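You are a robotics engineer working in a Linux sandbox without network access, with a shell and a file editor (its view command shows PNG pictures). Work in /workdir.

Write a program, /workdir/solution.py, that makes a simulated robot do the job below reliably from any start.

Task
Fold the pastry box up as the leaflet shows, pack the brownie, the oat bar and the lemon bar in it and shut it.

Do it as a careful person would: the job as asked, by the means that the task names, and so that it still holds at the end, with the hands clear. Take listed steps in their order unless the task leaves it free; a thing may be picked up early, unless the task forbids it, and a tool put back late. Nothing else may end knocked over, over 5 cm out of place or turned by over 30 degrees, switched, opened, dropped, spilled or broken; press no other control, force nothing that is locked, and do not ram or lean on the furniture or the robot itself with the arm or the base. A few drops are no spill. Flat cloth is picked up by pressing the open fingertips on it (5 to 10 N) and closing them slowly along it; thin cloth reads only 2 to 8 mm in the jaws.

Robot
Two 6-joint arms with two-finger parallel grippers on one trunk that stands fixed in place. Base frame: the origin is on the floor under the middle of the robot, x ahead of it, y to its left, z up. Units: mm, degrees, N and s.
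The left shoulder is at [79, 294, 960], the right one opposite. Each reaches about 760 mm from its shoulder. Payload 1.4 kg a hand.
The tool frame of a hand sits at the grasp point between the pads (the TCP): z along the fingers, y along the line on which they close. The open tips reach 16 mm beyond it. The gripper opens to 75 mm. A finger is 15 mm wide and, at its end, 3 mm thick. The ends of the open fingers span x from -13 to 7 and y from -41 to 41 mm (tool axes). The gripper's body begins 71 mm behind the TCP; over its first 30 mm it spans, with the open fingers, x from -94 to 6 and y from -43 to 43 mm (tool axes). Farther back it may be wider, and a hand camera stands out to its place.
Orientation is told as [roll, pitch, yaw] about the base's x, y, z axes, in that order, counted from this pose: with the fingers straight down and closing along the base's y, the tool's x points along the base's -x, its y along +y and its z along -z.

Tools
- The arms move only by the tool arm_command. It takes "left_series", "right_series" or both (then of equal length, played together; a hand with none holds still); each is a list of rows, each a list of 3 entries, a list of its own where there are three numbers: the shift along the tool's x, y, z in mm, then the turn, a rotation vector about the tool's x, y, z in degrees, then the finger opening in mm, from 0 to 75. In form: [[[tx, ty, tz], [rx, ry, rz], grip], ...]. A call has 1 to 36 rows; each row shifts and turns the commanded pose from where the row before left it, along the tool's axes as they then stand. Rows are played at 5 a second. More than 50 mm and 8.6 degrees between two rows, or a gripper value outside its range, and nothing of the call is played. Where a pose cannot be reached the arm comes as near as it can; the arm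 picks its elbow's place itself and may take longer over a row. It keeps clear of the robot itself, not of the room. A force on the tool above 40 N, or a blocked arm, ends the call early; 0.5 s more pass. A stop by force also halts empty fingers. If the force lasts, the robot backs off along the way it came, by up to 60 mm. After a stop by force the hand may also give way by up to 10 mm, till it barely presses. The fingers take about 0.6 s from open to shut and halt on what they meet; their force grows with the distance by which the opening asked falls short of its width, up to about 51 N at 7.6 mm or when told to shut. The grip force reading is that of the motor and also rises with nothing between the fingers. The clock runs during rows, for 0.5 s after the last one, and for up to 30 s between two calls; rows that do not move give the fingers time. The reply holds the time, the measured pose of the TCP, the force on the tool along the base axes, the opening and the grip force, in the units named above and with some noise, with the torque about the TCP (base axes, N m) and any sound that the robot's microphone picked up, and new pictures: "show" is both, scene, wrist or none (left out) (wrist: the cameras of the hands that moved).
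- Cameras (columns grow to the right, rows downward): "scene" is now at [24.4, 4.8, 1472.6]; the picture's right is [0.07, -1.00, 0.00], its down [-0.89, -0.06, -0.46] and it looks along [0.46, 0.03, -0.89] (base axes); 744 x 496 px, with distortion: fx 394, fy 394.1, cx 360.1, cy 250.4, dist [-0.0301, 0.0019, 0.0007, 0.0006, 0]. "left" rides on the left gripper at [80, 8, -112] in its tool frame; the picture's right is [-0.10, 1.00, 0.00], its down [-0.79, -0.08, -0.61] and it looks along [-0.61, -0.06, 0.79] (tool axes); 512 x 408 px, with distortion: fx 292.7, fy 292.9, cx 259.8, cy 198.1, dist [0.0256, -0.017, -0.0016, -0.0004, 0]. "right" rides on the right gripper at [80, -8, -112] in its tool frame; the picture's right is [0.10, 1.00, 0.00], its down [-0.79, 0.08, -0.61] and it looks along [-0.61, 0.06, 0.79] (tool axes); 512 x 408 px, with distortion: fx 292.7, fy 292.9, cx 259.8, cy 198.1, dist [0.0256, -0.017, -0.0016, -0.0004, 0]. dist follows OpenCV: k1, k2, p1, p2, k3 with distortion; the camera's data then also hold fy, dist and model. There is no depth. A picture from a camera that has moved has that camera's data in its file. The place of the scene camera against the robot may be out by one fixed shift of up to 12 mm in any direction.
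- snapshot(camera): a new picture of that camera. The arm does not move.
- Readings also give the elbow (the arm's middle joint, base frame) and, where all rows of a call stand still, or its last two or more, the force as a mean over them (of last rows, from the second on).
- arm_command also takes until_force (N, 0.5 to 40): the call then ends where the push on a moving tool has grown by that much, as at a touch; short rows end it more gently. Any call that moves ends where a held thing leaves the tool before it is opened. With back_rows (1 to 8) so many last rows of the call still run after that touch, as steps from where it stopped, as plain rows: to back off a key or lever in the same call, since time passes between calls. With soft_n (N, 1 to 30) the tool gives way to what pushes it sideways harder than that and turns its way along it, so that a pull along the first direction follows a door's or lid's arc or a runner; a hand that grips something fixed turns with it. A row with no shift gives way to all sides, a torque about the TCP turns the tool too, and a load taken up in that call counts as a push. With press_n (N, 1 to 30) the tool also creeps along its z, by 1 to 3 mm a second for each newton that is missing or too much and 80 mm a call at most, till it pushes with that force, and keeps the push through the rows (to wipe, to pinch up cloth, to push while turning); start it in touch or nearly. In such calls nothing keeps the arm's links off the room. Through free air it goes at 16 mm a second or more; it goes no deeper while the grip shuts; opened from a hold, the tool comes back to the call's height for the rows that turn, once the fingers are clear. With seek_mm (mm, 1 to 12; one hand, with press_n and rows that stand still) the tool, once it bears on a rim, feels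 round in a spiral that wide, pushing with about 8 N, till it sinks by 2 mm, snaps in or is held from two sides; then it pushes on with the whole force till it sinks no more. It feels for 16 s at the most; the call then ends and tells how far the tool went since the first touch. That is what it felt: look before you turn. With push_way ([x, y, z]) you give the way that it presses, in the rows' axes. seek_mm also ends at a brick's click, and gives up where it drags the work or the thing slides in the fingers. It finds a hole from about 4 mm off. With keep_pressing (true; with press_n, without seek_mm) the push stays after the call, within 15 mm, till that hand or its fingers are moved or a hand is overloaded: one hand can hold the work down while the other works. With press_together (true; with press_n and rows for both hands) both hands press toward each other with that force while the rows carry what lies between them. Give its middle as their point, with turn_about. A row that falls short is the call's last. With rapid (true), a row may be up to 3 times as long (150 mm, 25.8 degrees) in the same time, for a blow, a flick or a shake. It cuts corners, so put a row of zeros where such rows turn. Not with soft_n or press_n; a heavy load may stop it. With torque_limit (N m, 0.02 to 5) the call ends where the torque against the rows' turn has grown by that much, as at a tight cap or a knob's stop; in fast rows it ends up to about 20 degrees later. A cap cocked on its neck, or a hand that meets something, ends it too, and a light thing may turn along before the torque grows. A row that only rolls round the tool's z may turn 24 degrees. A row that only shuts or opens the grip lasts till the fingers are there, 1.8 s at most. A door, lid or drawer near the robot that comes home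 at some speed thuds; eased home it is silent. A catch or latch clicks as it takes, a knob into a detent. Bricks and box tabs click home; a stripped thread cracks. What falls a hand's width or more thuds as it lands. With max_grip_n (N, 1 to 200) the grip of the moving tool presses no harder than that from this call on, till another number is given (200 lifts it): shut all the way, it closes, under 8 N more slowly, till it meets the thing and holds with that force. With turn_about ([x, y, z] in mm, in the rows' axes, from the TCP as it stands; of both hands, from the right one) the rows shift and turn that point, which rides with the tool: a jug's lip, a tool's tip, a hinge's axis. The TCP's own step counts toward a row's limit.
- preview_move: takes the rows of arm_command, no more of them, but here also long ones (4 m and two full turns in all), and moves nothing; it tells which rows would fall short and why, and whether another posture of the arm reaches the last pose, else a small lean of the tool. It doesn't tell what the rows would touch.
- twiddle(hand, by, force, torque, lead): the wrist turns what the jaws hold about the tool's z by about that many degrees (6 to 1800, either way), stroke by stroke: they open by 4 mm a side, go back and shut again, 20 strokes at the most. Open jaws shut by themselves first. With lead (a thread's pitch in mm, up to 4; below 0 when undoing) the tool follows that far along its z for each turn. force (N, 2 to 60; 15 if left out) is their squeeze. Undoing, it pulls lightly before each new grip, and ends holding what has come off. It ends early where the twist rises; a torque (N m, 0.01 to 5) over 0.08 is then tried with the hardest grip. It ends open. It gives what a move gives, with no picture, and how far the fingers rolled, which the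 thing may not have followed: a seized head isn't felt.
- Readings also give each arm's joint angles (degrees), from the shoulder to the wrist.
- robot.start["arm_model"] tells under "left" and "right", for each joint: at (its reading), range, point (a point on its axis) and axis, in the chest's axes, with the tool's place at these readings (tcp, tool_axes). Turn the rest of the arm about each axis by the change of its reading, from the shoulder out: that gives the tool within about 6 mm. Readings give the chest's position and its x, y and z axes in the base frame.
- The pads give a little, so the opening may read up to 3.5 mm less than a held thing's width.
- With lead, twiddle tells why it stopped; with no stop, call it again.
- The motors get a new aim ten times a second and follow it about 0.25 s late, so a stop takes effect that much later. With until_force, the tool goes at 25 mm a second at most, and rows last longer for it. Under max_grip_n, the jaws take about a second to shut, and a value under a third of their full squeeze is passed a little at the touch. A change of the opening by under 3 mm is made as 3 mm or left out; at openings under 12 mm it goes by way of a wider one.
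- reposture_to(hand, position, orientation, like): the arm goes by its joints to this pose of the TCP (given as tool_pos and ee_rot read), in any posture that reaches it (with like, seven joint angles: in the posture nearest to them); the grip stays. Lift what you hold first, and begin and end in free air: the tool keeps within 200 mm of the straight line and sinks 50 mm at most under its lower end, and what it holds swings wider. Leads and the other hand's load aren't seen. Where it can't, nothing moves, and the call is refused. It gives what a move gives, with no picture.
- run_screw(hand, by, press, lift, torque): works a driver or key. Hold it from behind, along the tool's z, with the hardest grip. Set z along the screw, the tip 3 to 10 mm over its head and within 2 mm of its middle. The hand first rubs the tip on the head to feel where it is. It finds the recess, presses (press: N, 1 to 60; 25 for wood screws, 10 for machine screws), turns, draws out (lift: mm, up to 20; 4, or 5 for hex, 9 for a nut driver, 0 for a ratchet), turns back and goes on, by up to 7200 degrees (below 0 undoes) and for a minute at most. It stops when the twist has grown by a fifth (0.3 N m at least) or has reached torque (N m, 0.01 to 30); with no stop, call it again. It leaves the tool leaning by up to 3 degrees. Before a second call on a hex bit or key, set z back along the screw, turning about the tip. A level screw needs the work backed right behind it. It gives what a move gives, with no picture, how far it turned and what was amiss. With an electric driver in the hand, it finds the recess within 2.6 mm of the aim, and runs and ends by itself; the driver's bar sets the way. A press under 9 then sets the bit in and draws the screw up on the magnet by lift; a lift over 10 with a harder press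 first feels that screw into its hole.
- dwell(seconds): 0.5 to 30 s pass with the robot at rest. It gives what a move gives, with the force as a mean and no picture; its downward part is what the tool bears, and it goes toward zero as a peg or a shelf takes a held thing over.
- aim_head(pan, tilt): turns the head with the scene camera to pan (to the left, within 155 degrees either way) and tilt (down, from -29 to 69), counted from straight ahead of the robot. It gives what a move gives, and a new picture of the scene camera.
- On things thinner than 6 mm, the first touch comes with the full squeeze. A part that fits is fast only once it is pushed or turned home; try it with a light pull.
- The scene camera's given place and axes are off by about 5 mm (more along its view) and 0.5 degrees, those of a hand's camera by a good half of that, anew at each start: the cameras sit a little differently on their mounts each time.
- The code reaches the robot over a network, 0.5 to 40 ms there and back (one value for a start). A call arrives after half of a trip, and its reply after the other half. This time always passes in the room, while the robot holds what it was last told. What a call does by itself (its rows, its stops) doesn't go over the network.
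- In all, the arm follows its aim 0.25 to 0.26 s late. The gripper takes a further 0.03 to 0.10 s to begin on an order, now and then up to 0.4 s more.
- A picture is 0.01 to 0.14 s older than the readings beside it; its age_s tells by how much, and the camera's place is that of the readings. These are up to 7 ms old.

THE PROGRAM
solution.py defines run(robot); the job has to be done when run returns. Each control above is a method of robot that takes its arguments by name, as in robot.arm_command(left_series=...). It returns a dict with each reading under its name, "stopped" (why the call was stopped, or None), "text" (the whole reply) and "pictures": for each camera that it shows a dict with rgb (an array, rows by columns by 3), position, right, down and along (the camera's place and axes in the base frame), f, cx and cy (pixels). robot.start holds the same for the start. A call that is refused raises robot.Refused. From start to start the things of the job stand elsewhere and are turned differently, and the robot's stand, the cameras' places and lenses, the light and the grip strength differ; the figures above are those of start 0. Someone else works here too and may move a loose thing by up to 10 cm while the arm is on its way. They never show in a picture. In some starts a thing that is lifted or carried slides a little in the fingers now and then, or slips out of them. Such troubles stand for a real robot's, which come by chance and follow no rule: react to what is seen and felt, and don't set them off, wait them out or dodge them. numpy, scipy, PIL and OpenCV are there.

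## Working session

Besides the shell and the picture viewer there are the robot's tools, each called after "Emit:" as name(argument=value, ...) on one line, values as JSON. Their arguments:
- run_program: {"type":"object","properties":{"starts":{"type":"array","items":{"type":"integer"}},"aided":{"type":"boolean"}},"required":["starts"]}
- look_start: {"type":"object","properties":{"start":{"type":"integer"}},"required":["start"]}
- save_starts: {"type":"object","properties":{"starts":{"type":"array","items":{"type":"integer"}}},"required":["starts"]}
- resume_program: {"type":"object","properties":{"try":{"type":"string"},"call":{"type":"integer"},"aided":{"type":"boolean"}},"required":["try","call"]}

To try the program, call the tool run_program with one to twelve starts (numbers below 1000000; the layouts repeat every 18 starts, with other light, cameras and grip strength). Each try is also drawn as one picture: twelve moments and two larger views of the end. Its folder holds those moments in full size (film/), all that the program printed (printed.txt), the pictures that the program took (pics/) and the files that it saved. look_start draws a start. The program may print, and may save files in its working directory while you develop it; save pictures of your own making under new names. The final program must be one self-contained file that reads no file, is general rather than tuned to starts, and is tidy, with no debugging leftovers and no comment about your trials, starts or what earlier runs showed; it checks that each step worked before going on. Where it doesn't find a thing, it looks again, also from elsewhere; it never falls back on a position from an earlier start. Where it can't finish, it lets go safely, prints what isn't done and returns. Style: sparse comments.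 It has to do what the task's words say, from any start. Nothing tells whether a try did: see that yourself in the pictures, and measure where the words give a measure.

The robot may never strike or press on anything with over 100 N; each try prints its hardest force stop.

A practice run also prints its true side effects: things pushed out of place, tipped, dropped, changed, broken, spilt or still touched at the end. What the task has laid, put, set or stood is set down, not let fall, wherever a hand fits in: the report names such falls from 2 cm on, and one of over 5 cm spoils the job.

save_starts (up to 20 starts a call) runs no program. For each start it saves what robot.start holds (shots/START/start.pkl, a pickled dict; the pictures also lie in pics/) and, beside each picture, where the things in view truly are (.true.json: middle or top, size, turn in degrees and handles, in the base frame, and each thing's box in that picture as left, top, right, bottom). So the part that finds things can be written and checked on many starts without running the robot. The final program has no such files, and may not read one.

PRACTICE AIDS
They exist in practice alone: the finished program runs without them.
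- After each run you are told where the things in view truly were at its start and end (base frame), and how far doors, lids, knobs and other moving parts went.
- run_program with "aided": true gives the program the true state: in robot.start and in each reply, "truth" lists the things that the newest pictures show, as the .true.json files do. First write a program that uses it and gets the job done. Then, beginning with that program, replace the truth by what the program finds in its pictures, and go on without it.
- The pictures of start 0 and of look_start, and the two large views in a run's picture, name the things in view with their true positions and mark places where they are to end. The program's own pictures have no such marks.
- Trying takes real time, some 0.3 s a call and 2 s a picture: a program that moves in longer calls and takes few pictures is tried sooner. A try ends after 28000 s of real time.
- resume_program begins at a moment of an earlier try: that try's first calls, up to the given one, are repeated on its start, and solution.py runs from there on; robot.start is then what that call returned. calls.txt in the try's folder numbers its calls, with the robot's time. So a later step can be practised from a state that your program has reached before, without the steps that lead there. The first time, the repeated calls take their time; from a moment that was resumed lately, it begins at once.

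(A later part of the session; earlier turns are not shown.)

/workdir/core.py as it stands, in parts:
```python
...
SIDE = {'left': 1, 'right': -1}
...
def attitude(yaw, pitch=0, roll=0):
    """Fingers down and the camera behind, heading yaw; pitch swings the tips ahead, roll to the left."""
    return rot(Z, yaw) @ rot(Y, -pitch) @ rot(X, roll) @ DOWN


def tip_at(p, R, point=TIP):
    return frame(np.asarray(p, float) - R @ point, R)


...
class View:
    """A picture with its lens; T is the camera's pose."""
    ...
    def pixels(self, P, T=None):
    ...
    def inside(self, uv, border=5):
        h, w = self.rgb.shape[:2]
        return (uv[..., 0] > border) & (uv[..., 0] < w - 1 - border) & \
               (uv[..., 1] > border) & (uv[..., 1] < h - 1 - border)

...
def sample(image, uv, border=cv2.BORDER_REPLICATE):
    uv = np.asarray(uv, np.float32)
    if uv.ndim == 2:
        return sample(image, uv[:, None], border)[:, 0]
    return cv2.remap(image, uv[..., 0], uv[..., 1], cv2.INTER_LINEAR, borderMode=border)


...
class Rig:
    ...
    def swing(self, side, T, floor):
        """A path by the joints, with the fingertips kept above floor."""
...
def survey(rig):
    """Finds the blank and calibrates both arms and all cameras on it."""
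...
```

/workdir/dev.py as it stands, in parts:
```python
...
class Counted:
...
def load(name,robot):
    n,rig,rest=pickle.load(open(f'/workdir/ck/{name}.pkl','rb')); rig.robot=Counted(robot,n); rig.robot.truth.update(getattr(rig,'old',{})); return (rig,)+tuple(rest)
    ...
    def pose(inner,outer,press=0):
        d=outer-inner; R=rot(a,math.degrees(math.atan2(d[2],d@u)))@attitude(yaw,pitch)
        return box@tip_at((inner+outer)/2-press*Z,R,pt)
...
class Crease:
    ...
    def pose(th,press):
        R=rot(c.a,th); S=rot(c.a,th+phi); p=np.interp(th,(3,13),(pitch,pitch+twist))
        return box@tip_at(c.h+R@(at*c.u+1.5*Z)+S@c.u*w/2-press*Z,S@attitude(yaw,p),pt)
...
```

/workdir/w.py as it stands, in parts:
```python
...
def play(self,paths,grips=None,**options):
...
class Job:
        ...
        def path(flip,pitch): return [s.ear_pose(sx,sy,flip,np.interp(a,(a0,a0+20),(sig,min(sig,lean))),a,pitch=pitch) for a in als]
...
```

View /workdir/v/o0.png

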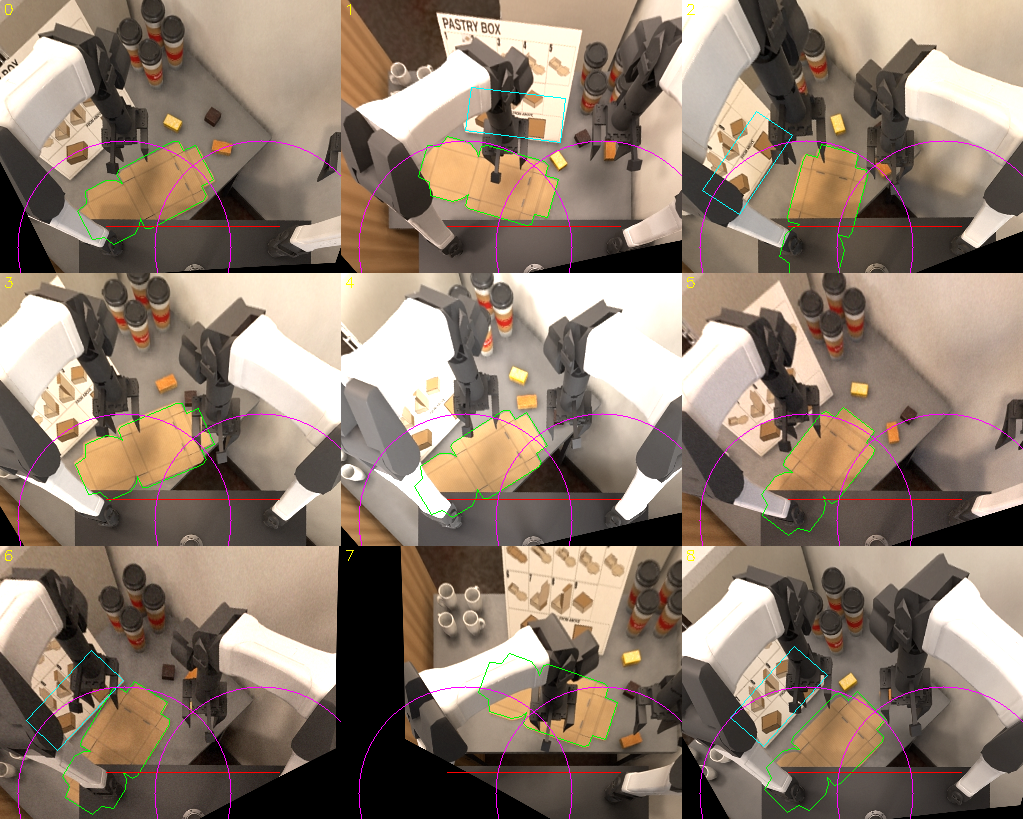

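View /workdir/v/o1.png

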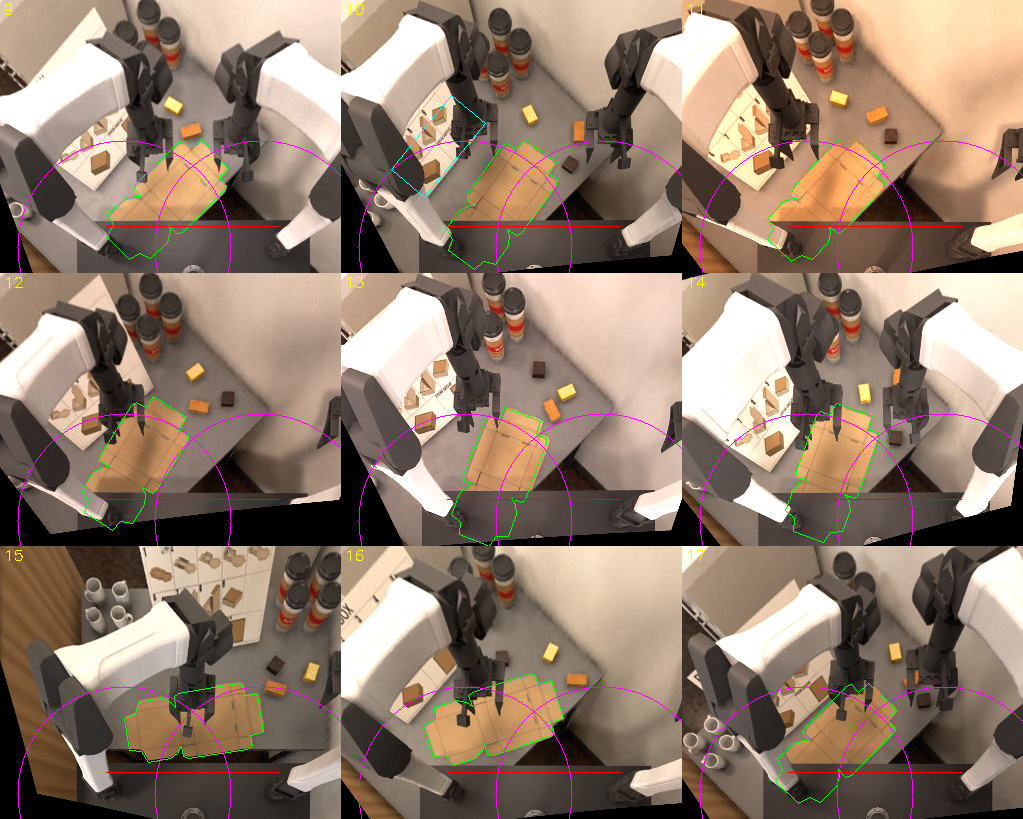

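```bash
cd /workdir
cat > solution.py <<'E'
import sys; sys.path.insert(0,'/workdir')
from dev import *
def run(robot):
    rig=Rig(robot); out=dict(start={k:v for k,v in robot.start.items()})
    P={'left':tip_at((250,380,950),attitude(15)),'right':tip_at((200,-170,950),attitude(43))}
    rig.play({k:rig.swing(k,P[k],900)+[P[k]]*2 for k in SIDE},dict.fromkeys(SIDE,0)); out['reading']={k:v for k,v in rig.reading.items() if k!='pictures'}
    print([np.round((rig.pose(k)-P[k])[:3,3]) for k in SIDE],robot.start['head pan, tilt'])
    out['views']=[]
    for pan,tilt in ((0,58),(45,55),(-35,55)):
        r=robot.aim_head(pan=pan,tilt=tilt); out['views'].append((r['pictures']['scene'],r.get('truth')))
    pickle.dump(out,open('survey.pkl','wb'))
    robot.aim_head(pan=150,tilt=-25)
E
```

```text
(no output)
```

Emit:
run_program(starts=[19,20,24], aided=true)

```text
start 19: the program ran to its end; ended at 11 s after 5 calls; force stops 0; side effects: none; picture: runs/072_start19/film.png
truly, at the start (base frame, mm): pastry box middle [335.0, 121.0, 741.0], turned -16.0 degrees; brownie middle [541.0, -214.0, 752.0], turned -152.0 degrees; pastry box inside top [336.0, 122.0, 743.0], turned -16.0 degrees; oat bar middle [490.0, -334.0, 751.0], turned 0.0 degrees; lemon bar middle [442.0, -108.0, 750.0], turned 35.0 degrees; pastry box front wall middle [300.0, 2.0, 741.0], turned to -0.0 degrees (shut 90.0, open 0.0); pastry box wall top middle [292.0, -28.0, 741.0], turned to -0.0 degrees (shut 90.0, open 0.0); pastry box left front ear middle [187.0, 37.0, 741.0], turned to -0.0 degrees (shut 90.0, open 0.0); pastry box inner wall middle [283.0, -57.0, 741.0], turned to -0.0 degrees (shut 90.0, open 0.0); pastry box left side middle [221.0, 154.0,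 741.0], turned to 0.0 degrees (shut 90.0, open 0.0); pastry box right front ear middle [415.0, -30.0, 741.0], turned to -0.0 degrees (shut 90.0, open 0.0); pastry box right side middle [450.0, 87.0, 741.0], turned to 0.0 degrees (shut 90.0, open 0.0); pastry box back wall middle [370.0, 240.0, 741.0], turned to -0.0 degrees (shut 90.0, open 0.0); pastry box left back ear middle [256.0, 272.0, 741.0], turned to 0.0 degrees (shut 90.0, open 0.0); pastry box right back ear middle [484.0, 205.0, 741.0], turned to 0.0 degrees (shut 90.0, open 0.0); lid middle [681.0, -235.0, 856.0], turned -90.0 degrees
truly, at the end (base frame, mm): pastry box middle [335.0, 121.0, 741.0], turned -16.0 degrees; brownie middle [541.0, -214.0, 752.0], turned -152.0 degrees; pastry box inside top [336.0, 122.0, 743.0], turned -16.0 degrees; oat bar middle [490.0, -334.0, 751.0], turned 0.0 degrees; lemon bar middle [442.0, -108.0, 750.0], turned 35.0 degrees; pastry box left lid wing middle [300.0, 388.0, 741.0], turned to 0.0 degrees (shut 90.0, open 0.0); pastry box left back ear middle [256.0, 272.0, 741.0], turned to 0.0 degrees (shut 90.0, open 0.0); pastry box inner wall middle [283.0, -57.0, 741.0], turned to -0.0 degrees (shut 90.0, open 0.0); pastry box lid middle [404.0, 354.0, 741.0], turned to 0.0 degrees (shut 90.0, open 0.0); pastry box wall top middle [292.0, -28.0, 741.0], turned to -0.0 degrees (shut 90.0, open 0.0); pastry box front wall middle [300.0, 2.0, 741.0], turned to -0.0 degrees (shut 90.0, open 0.0); pastry box back wall middle [370.0, 240.0, 741.0], turned to -0.0 degrees (shut 90.0, open 0.0); pastry box left front ear middle [187.0, 37.0, 741.0], turned to -0.0 degrees (shut 90.0, open 0.0); pastry box left side middle [221.0, 154.0, 741.0], turned to 0.0 degrees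 (shut 90.0, open 0.0); pastry box right front ear middle [415.0, -30.0, 741.0], turned to -0.0 degrees (shut 90.0, open 0.0); pastry box right lid wing middle [509.0, 327.0, 741.0], turned to 0.0 degrees (shut 90.0, open 0.0)
truly, parts that move: pastry box front wall turns from 90 (shut) to 0 (open) degrees: -0 at the start, -0 to -0 on the way, -0 at the end; pastry box wall top turns from 90 (shut) to 0 (open) degrees: -0 at the start, -0 to -0 on the way, -0 at the end; pastry box left front ear turns from 90 (shut) to 0 (open) degrees: -0 at the start, -0 to -0 on the way, -0 at the end; pastry box inner wall turns from 90 (shut) to 0 (open) degrees: -0 at the start, -0 to -0 on the way, -0 at the end; pastry box left side turns from 90 (shut) to 0 (open) degrees: 0 at the start, 0 to 0 on the way, 0 at the end; pastry box right front ear turns from 90 (shut) to 0 (open) degrees: -0 at the start, -0 to -0 on the way, -0 at the end; pastry box right side turns from 90 (shut) to 0 (open) degrees: 0 at the start, 0 to 0 on the way, 0 at the end; pastry box back wall turns from 90 (shut) to 0 (open) degrees: -0 at the start, -0 to -0 on the way, -0 at the end
[array([0., 0., 0.]), array([-1.,  0.,  0.])] [-7.4, 63.1]

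start 20: the program ran to its end; ended at 10 s after 5 calls; force stops 0; side effects: none; picture: runs/072_start20/film.png
truly, at the start (base frame, mm): pastry box middle [286.0, 210.0, 741.0], turned 75.0 degrees; brownie middle [563.0, -30.0, 752.0], turned 125.0 degrees; pastry box inside top [285.0, 210.0, 743.0], turned 75.0 degrees; oat bar middle [406.0, -30.0, 751.0], turned 30.0 degrees; lemon bar middle [585.0, 156.0, 750.0], turned 17.0 degrees; pastry box front wall middle [407.0, 179.0, 741.0], turned to -0.0 degrees (shut 90.0, open 0.0); pastry box left front ear middle [375.0, 64.0, 741.0], turned to -0.0 degrees (shut 90.0, open 0.0); pastry box right side middle [316.0, 325.0, 741.0], turned to -0.0 degrees (shut 90.0, open 0.0); pastry box wall top middle [436.0, 171.0, 741.0], turned to -0.0 degrees (shut 90.0, open 0.0); pastry box right front ear middle [435.0, 294.0, 741.0], turned to -0.0 degrees (shut 90.0, open 0.0); pastry box inner wall middle [466.0, 163.0, 741.0], turned to -0.0 degrees (shut 90.0, open 0.0); pastry box left side middle [256.0, 94.0, 741.0], turned to 0.0 degrees (shut 90.0, open 0.0); pastry box back wall middle [166.0, 241.0, 741.0], turned to -0.0 degrees (shut 90.0, open 0.0); pastry box right back ear middle [198.0, 356.0, 741.0], turned to 0.0 degrees (shut 90.0, open 0.0); box leaflet middle [433.0, 561.0, 873.0], turned -34.0 degrees; lid middle [719.0, 316.0, 856.0], turned -45.0 degrees
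truly, at the end (base frame, mm): pastry box middle [286.0, 210.0, 741.0], turned 75.0 degrees; brownie middle [563.0, -30.0, 752.0], turned 125.0 degrees; pastry box inside top [285.0, 210.0, 743.0], turned 75.0 degrees; oat bar middle [406.0, -30.0, 751.0], turned 30.0 degrees; lemon bar middle [585.0, 156.0, 750.0], turned 17.0 degrees; pastry box right back ear middle [198.0, 356.0, 741.0], turned to 0.0 degrees (shut 90.0, open 0.0); pastry box right side middle [316.0, 325.0, 741.0], turned to -0.0 degrees (shut 90.0, open 0.0); pastry box back wall middle [166.0, 241.0, 741.0], turned to -0.0 degrees (shut 90.0, open 0.0); box leaflet middle [433.0, 561.0, 873.0], turned -34.0 degrees; pastry box right front ear middle [435.0, 294.0, 741.0], turned to -0.0 degrees (shut 90.0, open 0.0); pastry box front wall middle [407.0, 179.0, 741.0], turned to -0.0 degrees (shut 90.0, open 0.0); pastry box left side middle [256.0, 94.0, 741.0], turned to 0.0 degrees (shut 90.0, open 0.0); pastry box wall top middle [436.0, 171.0, 741.0], turned to -0.0 degrees (shut 90.0, open 0.0); pastry box left front ear middle [375.0, 64.0, 741.0], turned to -0.0 degrees (shut 90.0, open 0.0); pastry box inner wall middle [466.0, 163.0, 741.0], turned to -0.0 degrees (shut 90.0, open 0.0)
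truly, parts that move: pastry box front wall turns from 90 (shut) to 0 (open) degrees: -0 at the start, -0 to -0 on the way, -0 at the end; pastry box left front ear turns from 90 (shut) to 0 (open) degrees: -0 at the start, -0 to -0 on the way, -0 at the end; pastry box right side turns from 90 (shut) to 0 (open) degrees: -0 at the start, -0 to -0 on the way, -0 at the end; pastry box wall top turns from 90 (shut) to 0 (open) degrees: -0 at the start, -0 to -0 on the way, -0 at the end; pastry box right front ear turns from 90 (shut) to 0 (open) degrees: -0 at the start, -0 to -0 on the way, -0 at the end; pastry box inner wall turns from 90 (shut) to 0 (open) degrees: -0 at the start, -0 to -0 on the way, -0 at the end; pastry box left side turns from 90 (shut) to 0 (open) degrees: 0 at the start, 0 to 0 on the way, 0 at the end; pastry box back wall turns from 90 (shut) to 0 (open) degrees: -0 at the start, -0 to -0 on the way, -0 at the end
[array([-1., -1., -1.]), array([ 1.,  0., -1.])] [17.9, 63.8]

start 24: the program ran to its end; ended at 10 s after 5 calls; force stops 0; side effects: none; picture: runs/072_start24/film.png
truly, at the start (base frame, mm): pastry box middle [329.0, 299.0, 741.0], turned 58.0 degrees; brownie middle [596.0, 111.0, 752.0], turned 174.0 degrees; pastry box inside top [327.0, 300.0, 743.0], turned 58.0 degrees; oat bar middle [579.0, 2.0, 751.0], turned -35.0 degrees; lemon bar middle [448.0, -18.0, 750.0], turned 109.0 degrees; pastry box left front ear middle [368.0, 132.0, 741.0], turned to -0.0 degrees (shut 90.0, open 0.0); pastry box left side middle [265.0, 198.0, 741.0], turned to -0.0 degrees (shut 90.0, open 0.0); pastry box front wall middle [434.0, 232.0, 741.0], turned to -0.0 degrees (shut 90.0, open 0.0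); pastry box wall top middle [460.0, 215.0, 741.0], turned to 0.0 degrees (shut 90.0, open 0.0); pastry box back wall middle [224.0, 365.0, 741.0], turned to -0.0 degrees (shut 90.0, open 0.0); pastry box left back ear middle [162.0, 264.0, 741.0], turned to 0.0 degrees (shut 90.0, open 0.0); pastry box right side middle [393.0, 399.0, 741.0], turned to 0.0 degrees (shut 90.0, open 0.0); pastry box inner wall middle [485.0, 199.0, 741.0], turned to 0.0 degrees (shut 90.0, open 0.0); pastry box right front ear middle [496.0, 333.0, 741.0], turned to -0.0 degrees (shut 90.0, open 0.0); pastry box right back ear middle [289.0, 465.0, 741.0], turned to 0.0 degrees (shut 90.0, open 0.0); box leaflet middle [471.0, 522.0, 873.0], turned -43.0 degrees
truly, at the end (base frame, mm): pastry box middle [329.0, 299.0, 741.0], turned 58.0 degrees; brownie middle [596.0, 111.0, 752.0], turned 174.0 degrees; pastry box inside top [327.0, 300.0, 743.0], turned 58.0 degrees; oat bar middle [579.0, 2.0, 751.0], turned -35.0 degrees; lemon bar middle [448.0, -18.0, 750.0], turned 109.0 degrees; pastry box back wall middle [224.0, 365.0, 741.0], turned to -0.0 degrees (shut 90.0, open 0.0); pastry box right back ear middle [289.0, 465.0, 741.0], turned to 0.0 degrees (shut 90.0, open 0.0); pastry box lid middle [124.0, 429.0, 741.0], turned to -0.0 degrees (shut 90.0, open 0.0); pastry box right side middle [393.0, 399.0, 741.0], turned to 0.0 degrees (shut 90.0, open 0.0); pastry box left back ear middle [162.0, 264.0, 741.0], turned to 0.0 degrees (shut 90.0, open 0.0); pastry box right lid wing middle [179.0, 523.0, 741.0], turned to 0.0 degrees (shut 90.0, open 0.0); pastry box left side middle [265.0, 198.0, 741.0], turned to -0.0 degrees (shut 90.0, open 0.0); box leaflet middle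 [471.0, 522.0, 873.0], turned -43.0 degrees; pastry box front wall middle [434.0, 232.0, 741.0], turned to -0.0 degrees (shut 90.0, open 0.0); pastry box right front ear middle [496.0, 333.0, 741.0], turned to -0.0 degrees (shut 90.0, open 0.0); pastry box wall top middle [460.0, 215.0, 741.0], turned to 0.0 degrees (shut 90.0, open 0.0)
truly, parts that move: pastry box left front ear turns from 90 (shut) to 0 (open) degrees: -0 at the start, -0 to -0 on the way, -0 at the end; pastry box left side turns from 90 (shut) to 0 (open) degrees: -0 at the start, -0 to -0 on the way, -0 at the end; pastry box front wall turns from 90 (shut) to 0 (open) degrees: -0 at the start, -0 to -0 on the way, -0 at the end; pastry box wall top turns from 90 (shut) to 0 (open) degrees: 0 at the start, 0 to 0 on the way, 0 at the end; pastry box back wall turns from 90 (shut) to 0 (open) degrees: -0 at the start, -0 to -0 on the way, -0 at the end; pastry box left back ear turns from 90 (shut) to 0 (open) degrees: 0 at the start, 0 to 0 on the way, 0 at the end; pastry box right side turns from 90 (shut) to 0 (open) degrees: 0 at the start, 0 to 0 on the way, 0 at the end; pastry box inner wall turns from 90 (shut) to 0 (open) degrees: 0 at the start, 0 to 0 on the way, 0 at the end
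[array([-0.,  0., -1.]), array([ 0.,  1., -0.])] [20.1, 60.4]
```

```bash
cd /workdir; cat > sv.py <<'E'
from dev import *
import glob
def survey_of(s): return pickle.load(open(sorted(glob.glob(f'runs/*_start{s}/survey.pkl'))[-1],'rb'))
def ortho(views,cell=3.0,x=(1150,-150),y=(1050,-750),z=740):
    gy,gx=np.meshgrid(np.arange(y[0],y[1],-cell),np.arange(x[0],x[1],-cell)); P=np.stack([gx,gy,np.full_like(gx,z)],-1); out=np.zeros(gx.shape+(3,),np.uint8)
    for v in views[::-1]:
        uv=v.pixels(P); ok=v.inside(uv,1)&((P-v.T[:3,3])@v.T[:3,2]>100); out[ok]=sample(v.rgb,uv)[ok]
    return out[...,::-1].copy(),lambda p:(int((y[0]-p[1])/cell),int((x[0]-p[0])/cell))
if __name__=='__main__':
    ims=[]
    for s in map(int,sys.argv[1:]):
        d=survey_of(s); im,px=ortho([View(p) for p,t in d['views']]); im=np.clip(im*1.3,0,255).astype(np.uint8)
        for k in range(-600,1100,200):
            for j in range(0,1100,200): cv2.circle(im,px((j,k)),1,(0,255,255),-1)
        cv2.circle(im,px((0,0)),4,(0,0,255),-1); ims.append(np.vstack([im,cv2.resize(d['views'][0][0]['rgb'][...,::-1],(600,400))]))
    cv2.imwrite('v/a.png',np.hstack(ims))
E
python3 sv.py 19 20 24; python3 - <<'E'
from sv import *
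for s in (19,20,24):
    th={}
    for p,t in survey_of(s)['views']:
        for x in t:
            if 'pastry' not in x['name']: th[x['name']+str(x['centre'])]=x
    for x in th.values(): print(s,x['name'],x['centre'],x.get('size'),x.get('yaw'))
E
```

```text
19 brownie [541.0, -214.0, 752.0] [55.0, 55.0, 24.0] -152.0
19 oat bar [490.0, -334.0, 751.0] [85.0, 45.0, 22.0] 0.0
19 lemon bar [442.0, -108.0, 750.0] [70.0, 45.0, 21.0] 35.0
20 brownie [563.0, -30.0, 752.0] [55.0, 55.0, 24.0] 125.0
20 oat bar [406.0, -30.0, 751.0] [85.0, 45.0, 22.0] 30.0
20 lemon bar [585.0, 156.0, 750.0] [70.0, 45.0, 21.0] 17.0
20 box leaflet [433.0, 561.0, 873.0] [420.0, 193.0, 265.0] -34.0
24 brownie [596.0, 111.0, 752.0] [55.0, 55.0, 24.0] 174.0
24 oat bar [579.0, 2.0, 751.0] [85.0, 45.0, 22.0] -35.0
24 lemon bar [448.0, -18.0, 750.0] [70.0, 45.0, 21.0] 109.0
24 box leaflet [471.0, 522.0, 873.0] [420.0, 193.0, 265.0] -43.0
```

View /workdir/v/a.png

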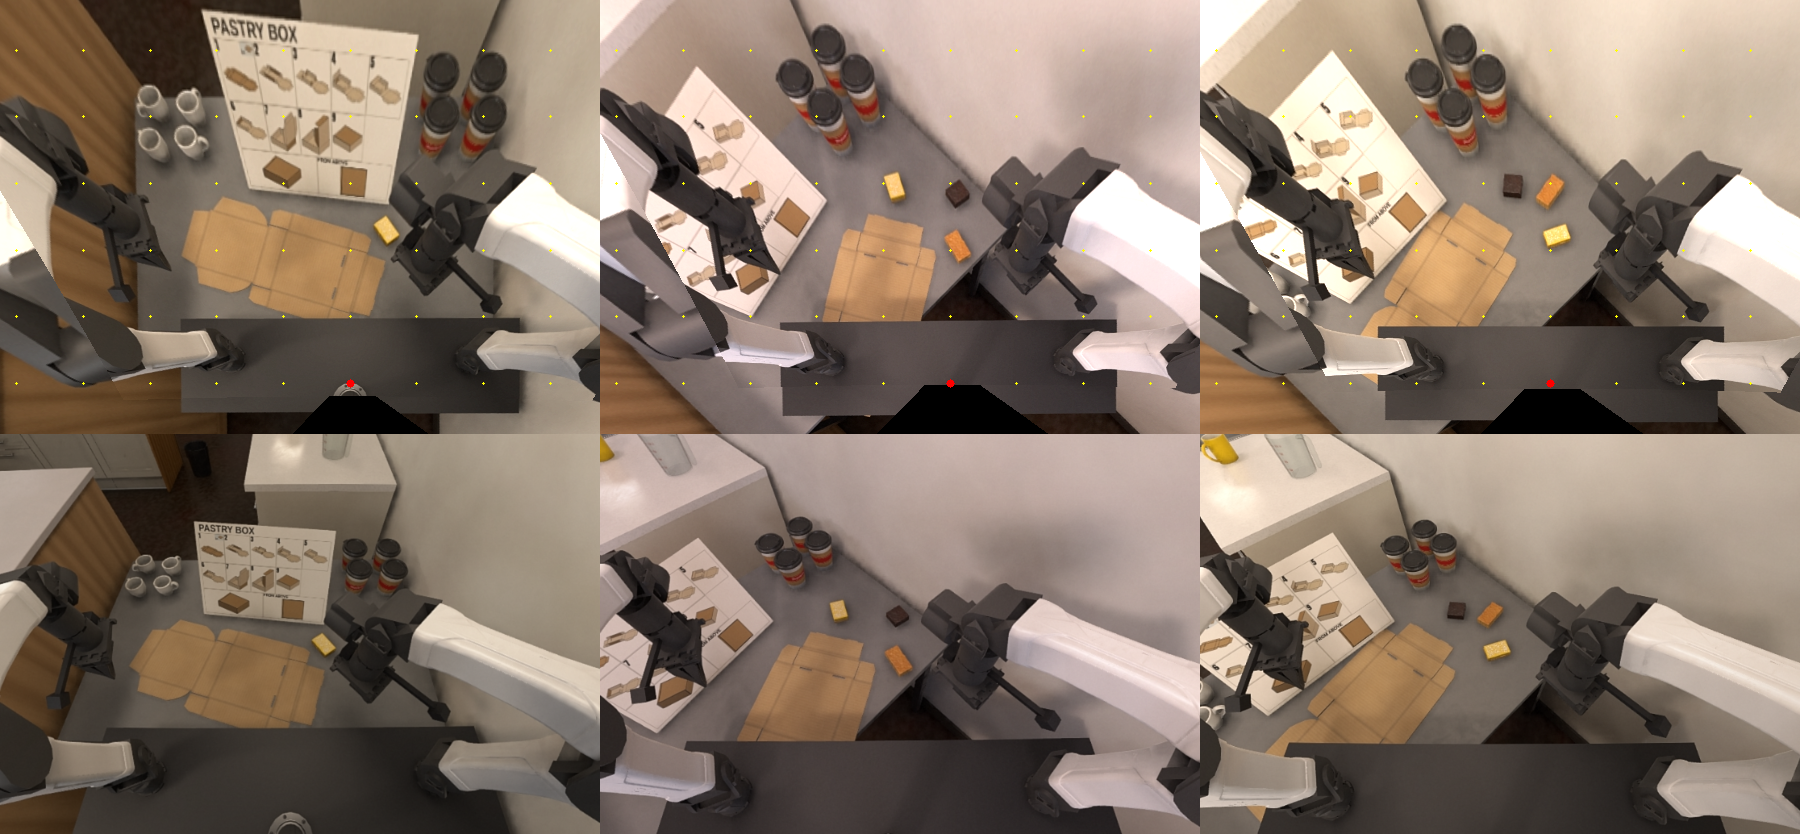

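```bash
cd /workdir
mkdir -p old; cp -r src w.py dev.py phys.py core.py dry.py old/; cat build.py; cat runs/061_start15/solution.py; cat runs/062_start15/solution.py
```

```text
import glob,sys
src='\n\n'.join(open(f).read() for f in sorted(glob.glob('/workdir/src/*.py')))
open('/workdir/core.py','w').write(src)
import sys; sys.path.insert(0,'/workdir')
from w import *
def run(robot):
    J=loadJ('tray',robot); c=CR['inner wall'].put(0,1); side='right'; N=('front wall','wall top','inner wall')
    def rep(t): print(t,J.ang(side,*N,'left side'),'o',J.opening(side),'g',J.squeeze_force(side),J.force(side),apply(J.where(side),TIP),apply(J.where(side),PALM0))
    PALM0=vec(-94,0,-71)
    J.press('left',J.spot('left',(0,60),30,0),16); J.safe=120
    def P(yo,zo,yi,zi,g=0):
        w=math.hypot(yi-yo,zi-zo); return c.jaws(vec(-45,yi,zi),-math.degrees(math.atan2(zi-zo,yi-yo)),w,g),w
    K=[(-146,40,-85,82,0),(-122,40,-61,82,0),(-99,46,-39,88,0),(-98,46,-56,60,0),(-98,40,-57,49,0),(-98,32,-60,38,5),(-98,28,-66,30,14),(-98,27,-72,27,22)]
    J.fly(side,*P(*K[0]))
    R=[P(*k) for a,b in zip(K,K[1:]) for k in np.linspace(a,b,8)[1:]]
    J.go(side,[r[0] for r in R]+[R[-1][0]]*3,[r[1] for r in R],force=vec(0,1.5,-1.5)); rep('swept')
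    for z in (24,21,18,15,12,9):
        J.go(side,[P(-98,z,-72,z,22)[0]]*3); rep(z)
        if J.force(side)[2]>12: break
    saveJ('palm',J)
import sys; sys.path.insert(0,'/workdir')
from w import *
def run(robot):
    J=loadJ('palm',robot); c=CR['inner wall'].put(0,1); side='right'; N=('front wall','wall top','inner wall')
    def rep(t): print(t,J.ang(side,*N,'left side'),'o',J.opening(side),'g',J.squeeze_force(side),J.force(side),apply(J.where(side),TIP),apply(J.where(side),PALM0))
    PALM0=vec(-94,0,-64)
    P=lambda w,z=24: c.jaws(vec(-45,-98.3+max(w,9.5),z),0,max(w,9.5),22)
    st=[8,26]
    def do(F,w,n=6,**o):
        ws=list(np.linspace(st[1],w,n))+[w]*3; fs=list(np.linspace(st[0],F,n))+[F]*3
        J.go(side,[P(x) for x in ws],ws,force=[-f*Z for f in fs],point=PALM0,**o); st[:]=F,w; rep((F,w))
    try:
        do(14,26); do(20,26); do(26,26); J.rig.robot.dwell(seconds=5); do(20,26); do(20,18); do(20,12); do(20,6); do(24,14); do(30,14); do(30,6); do(30,14); do(0,14); do(0,24)
    except Failed as e: print(e)
    J.safe=110; J.rise(side); rep('up'); J.park(side); J.unpress('left'); J.see(); saveJ('latched',J)
```

```bash
cd /workdir && ls && ls old old/src src 2>/dev/null && wc -l old/src/*.py old/*.py
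```

```text
__pycache__
ana1.py
ana2.py
ana3.py
ba.pkl
ba.py
blank.py
build.py
cam.py
ck
core.py
dev.py
dry.py
fitarm.py
handview.py
kin.py
kin2.py
lib0.py
mont.py
old
ops.py
ortho_all.py
phys.py
pics
runs
shots
solution.py
src
start0
sv.py
t.py
v
w.py
old:
core.py
dev.py
dry.py
phys.py
src
w.py

old/src:
a_geom.py
b2_model.py
b_blank.py
c_rig.py

src:
a_geom.py
b2_model.py
b_blank.py
c_rig.py
  236 old/src/a_geom.py
   64 old/src/b2_model.py
  174 old/src/b_blank.py
  248 old/src/c_rig.py
  728 old/core.py
  143 old/dev.py
   27 old/dry.py
   57 old/phys.py
  305 old/w.py
 1982 total
```

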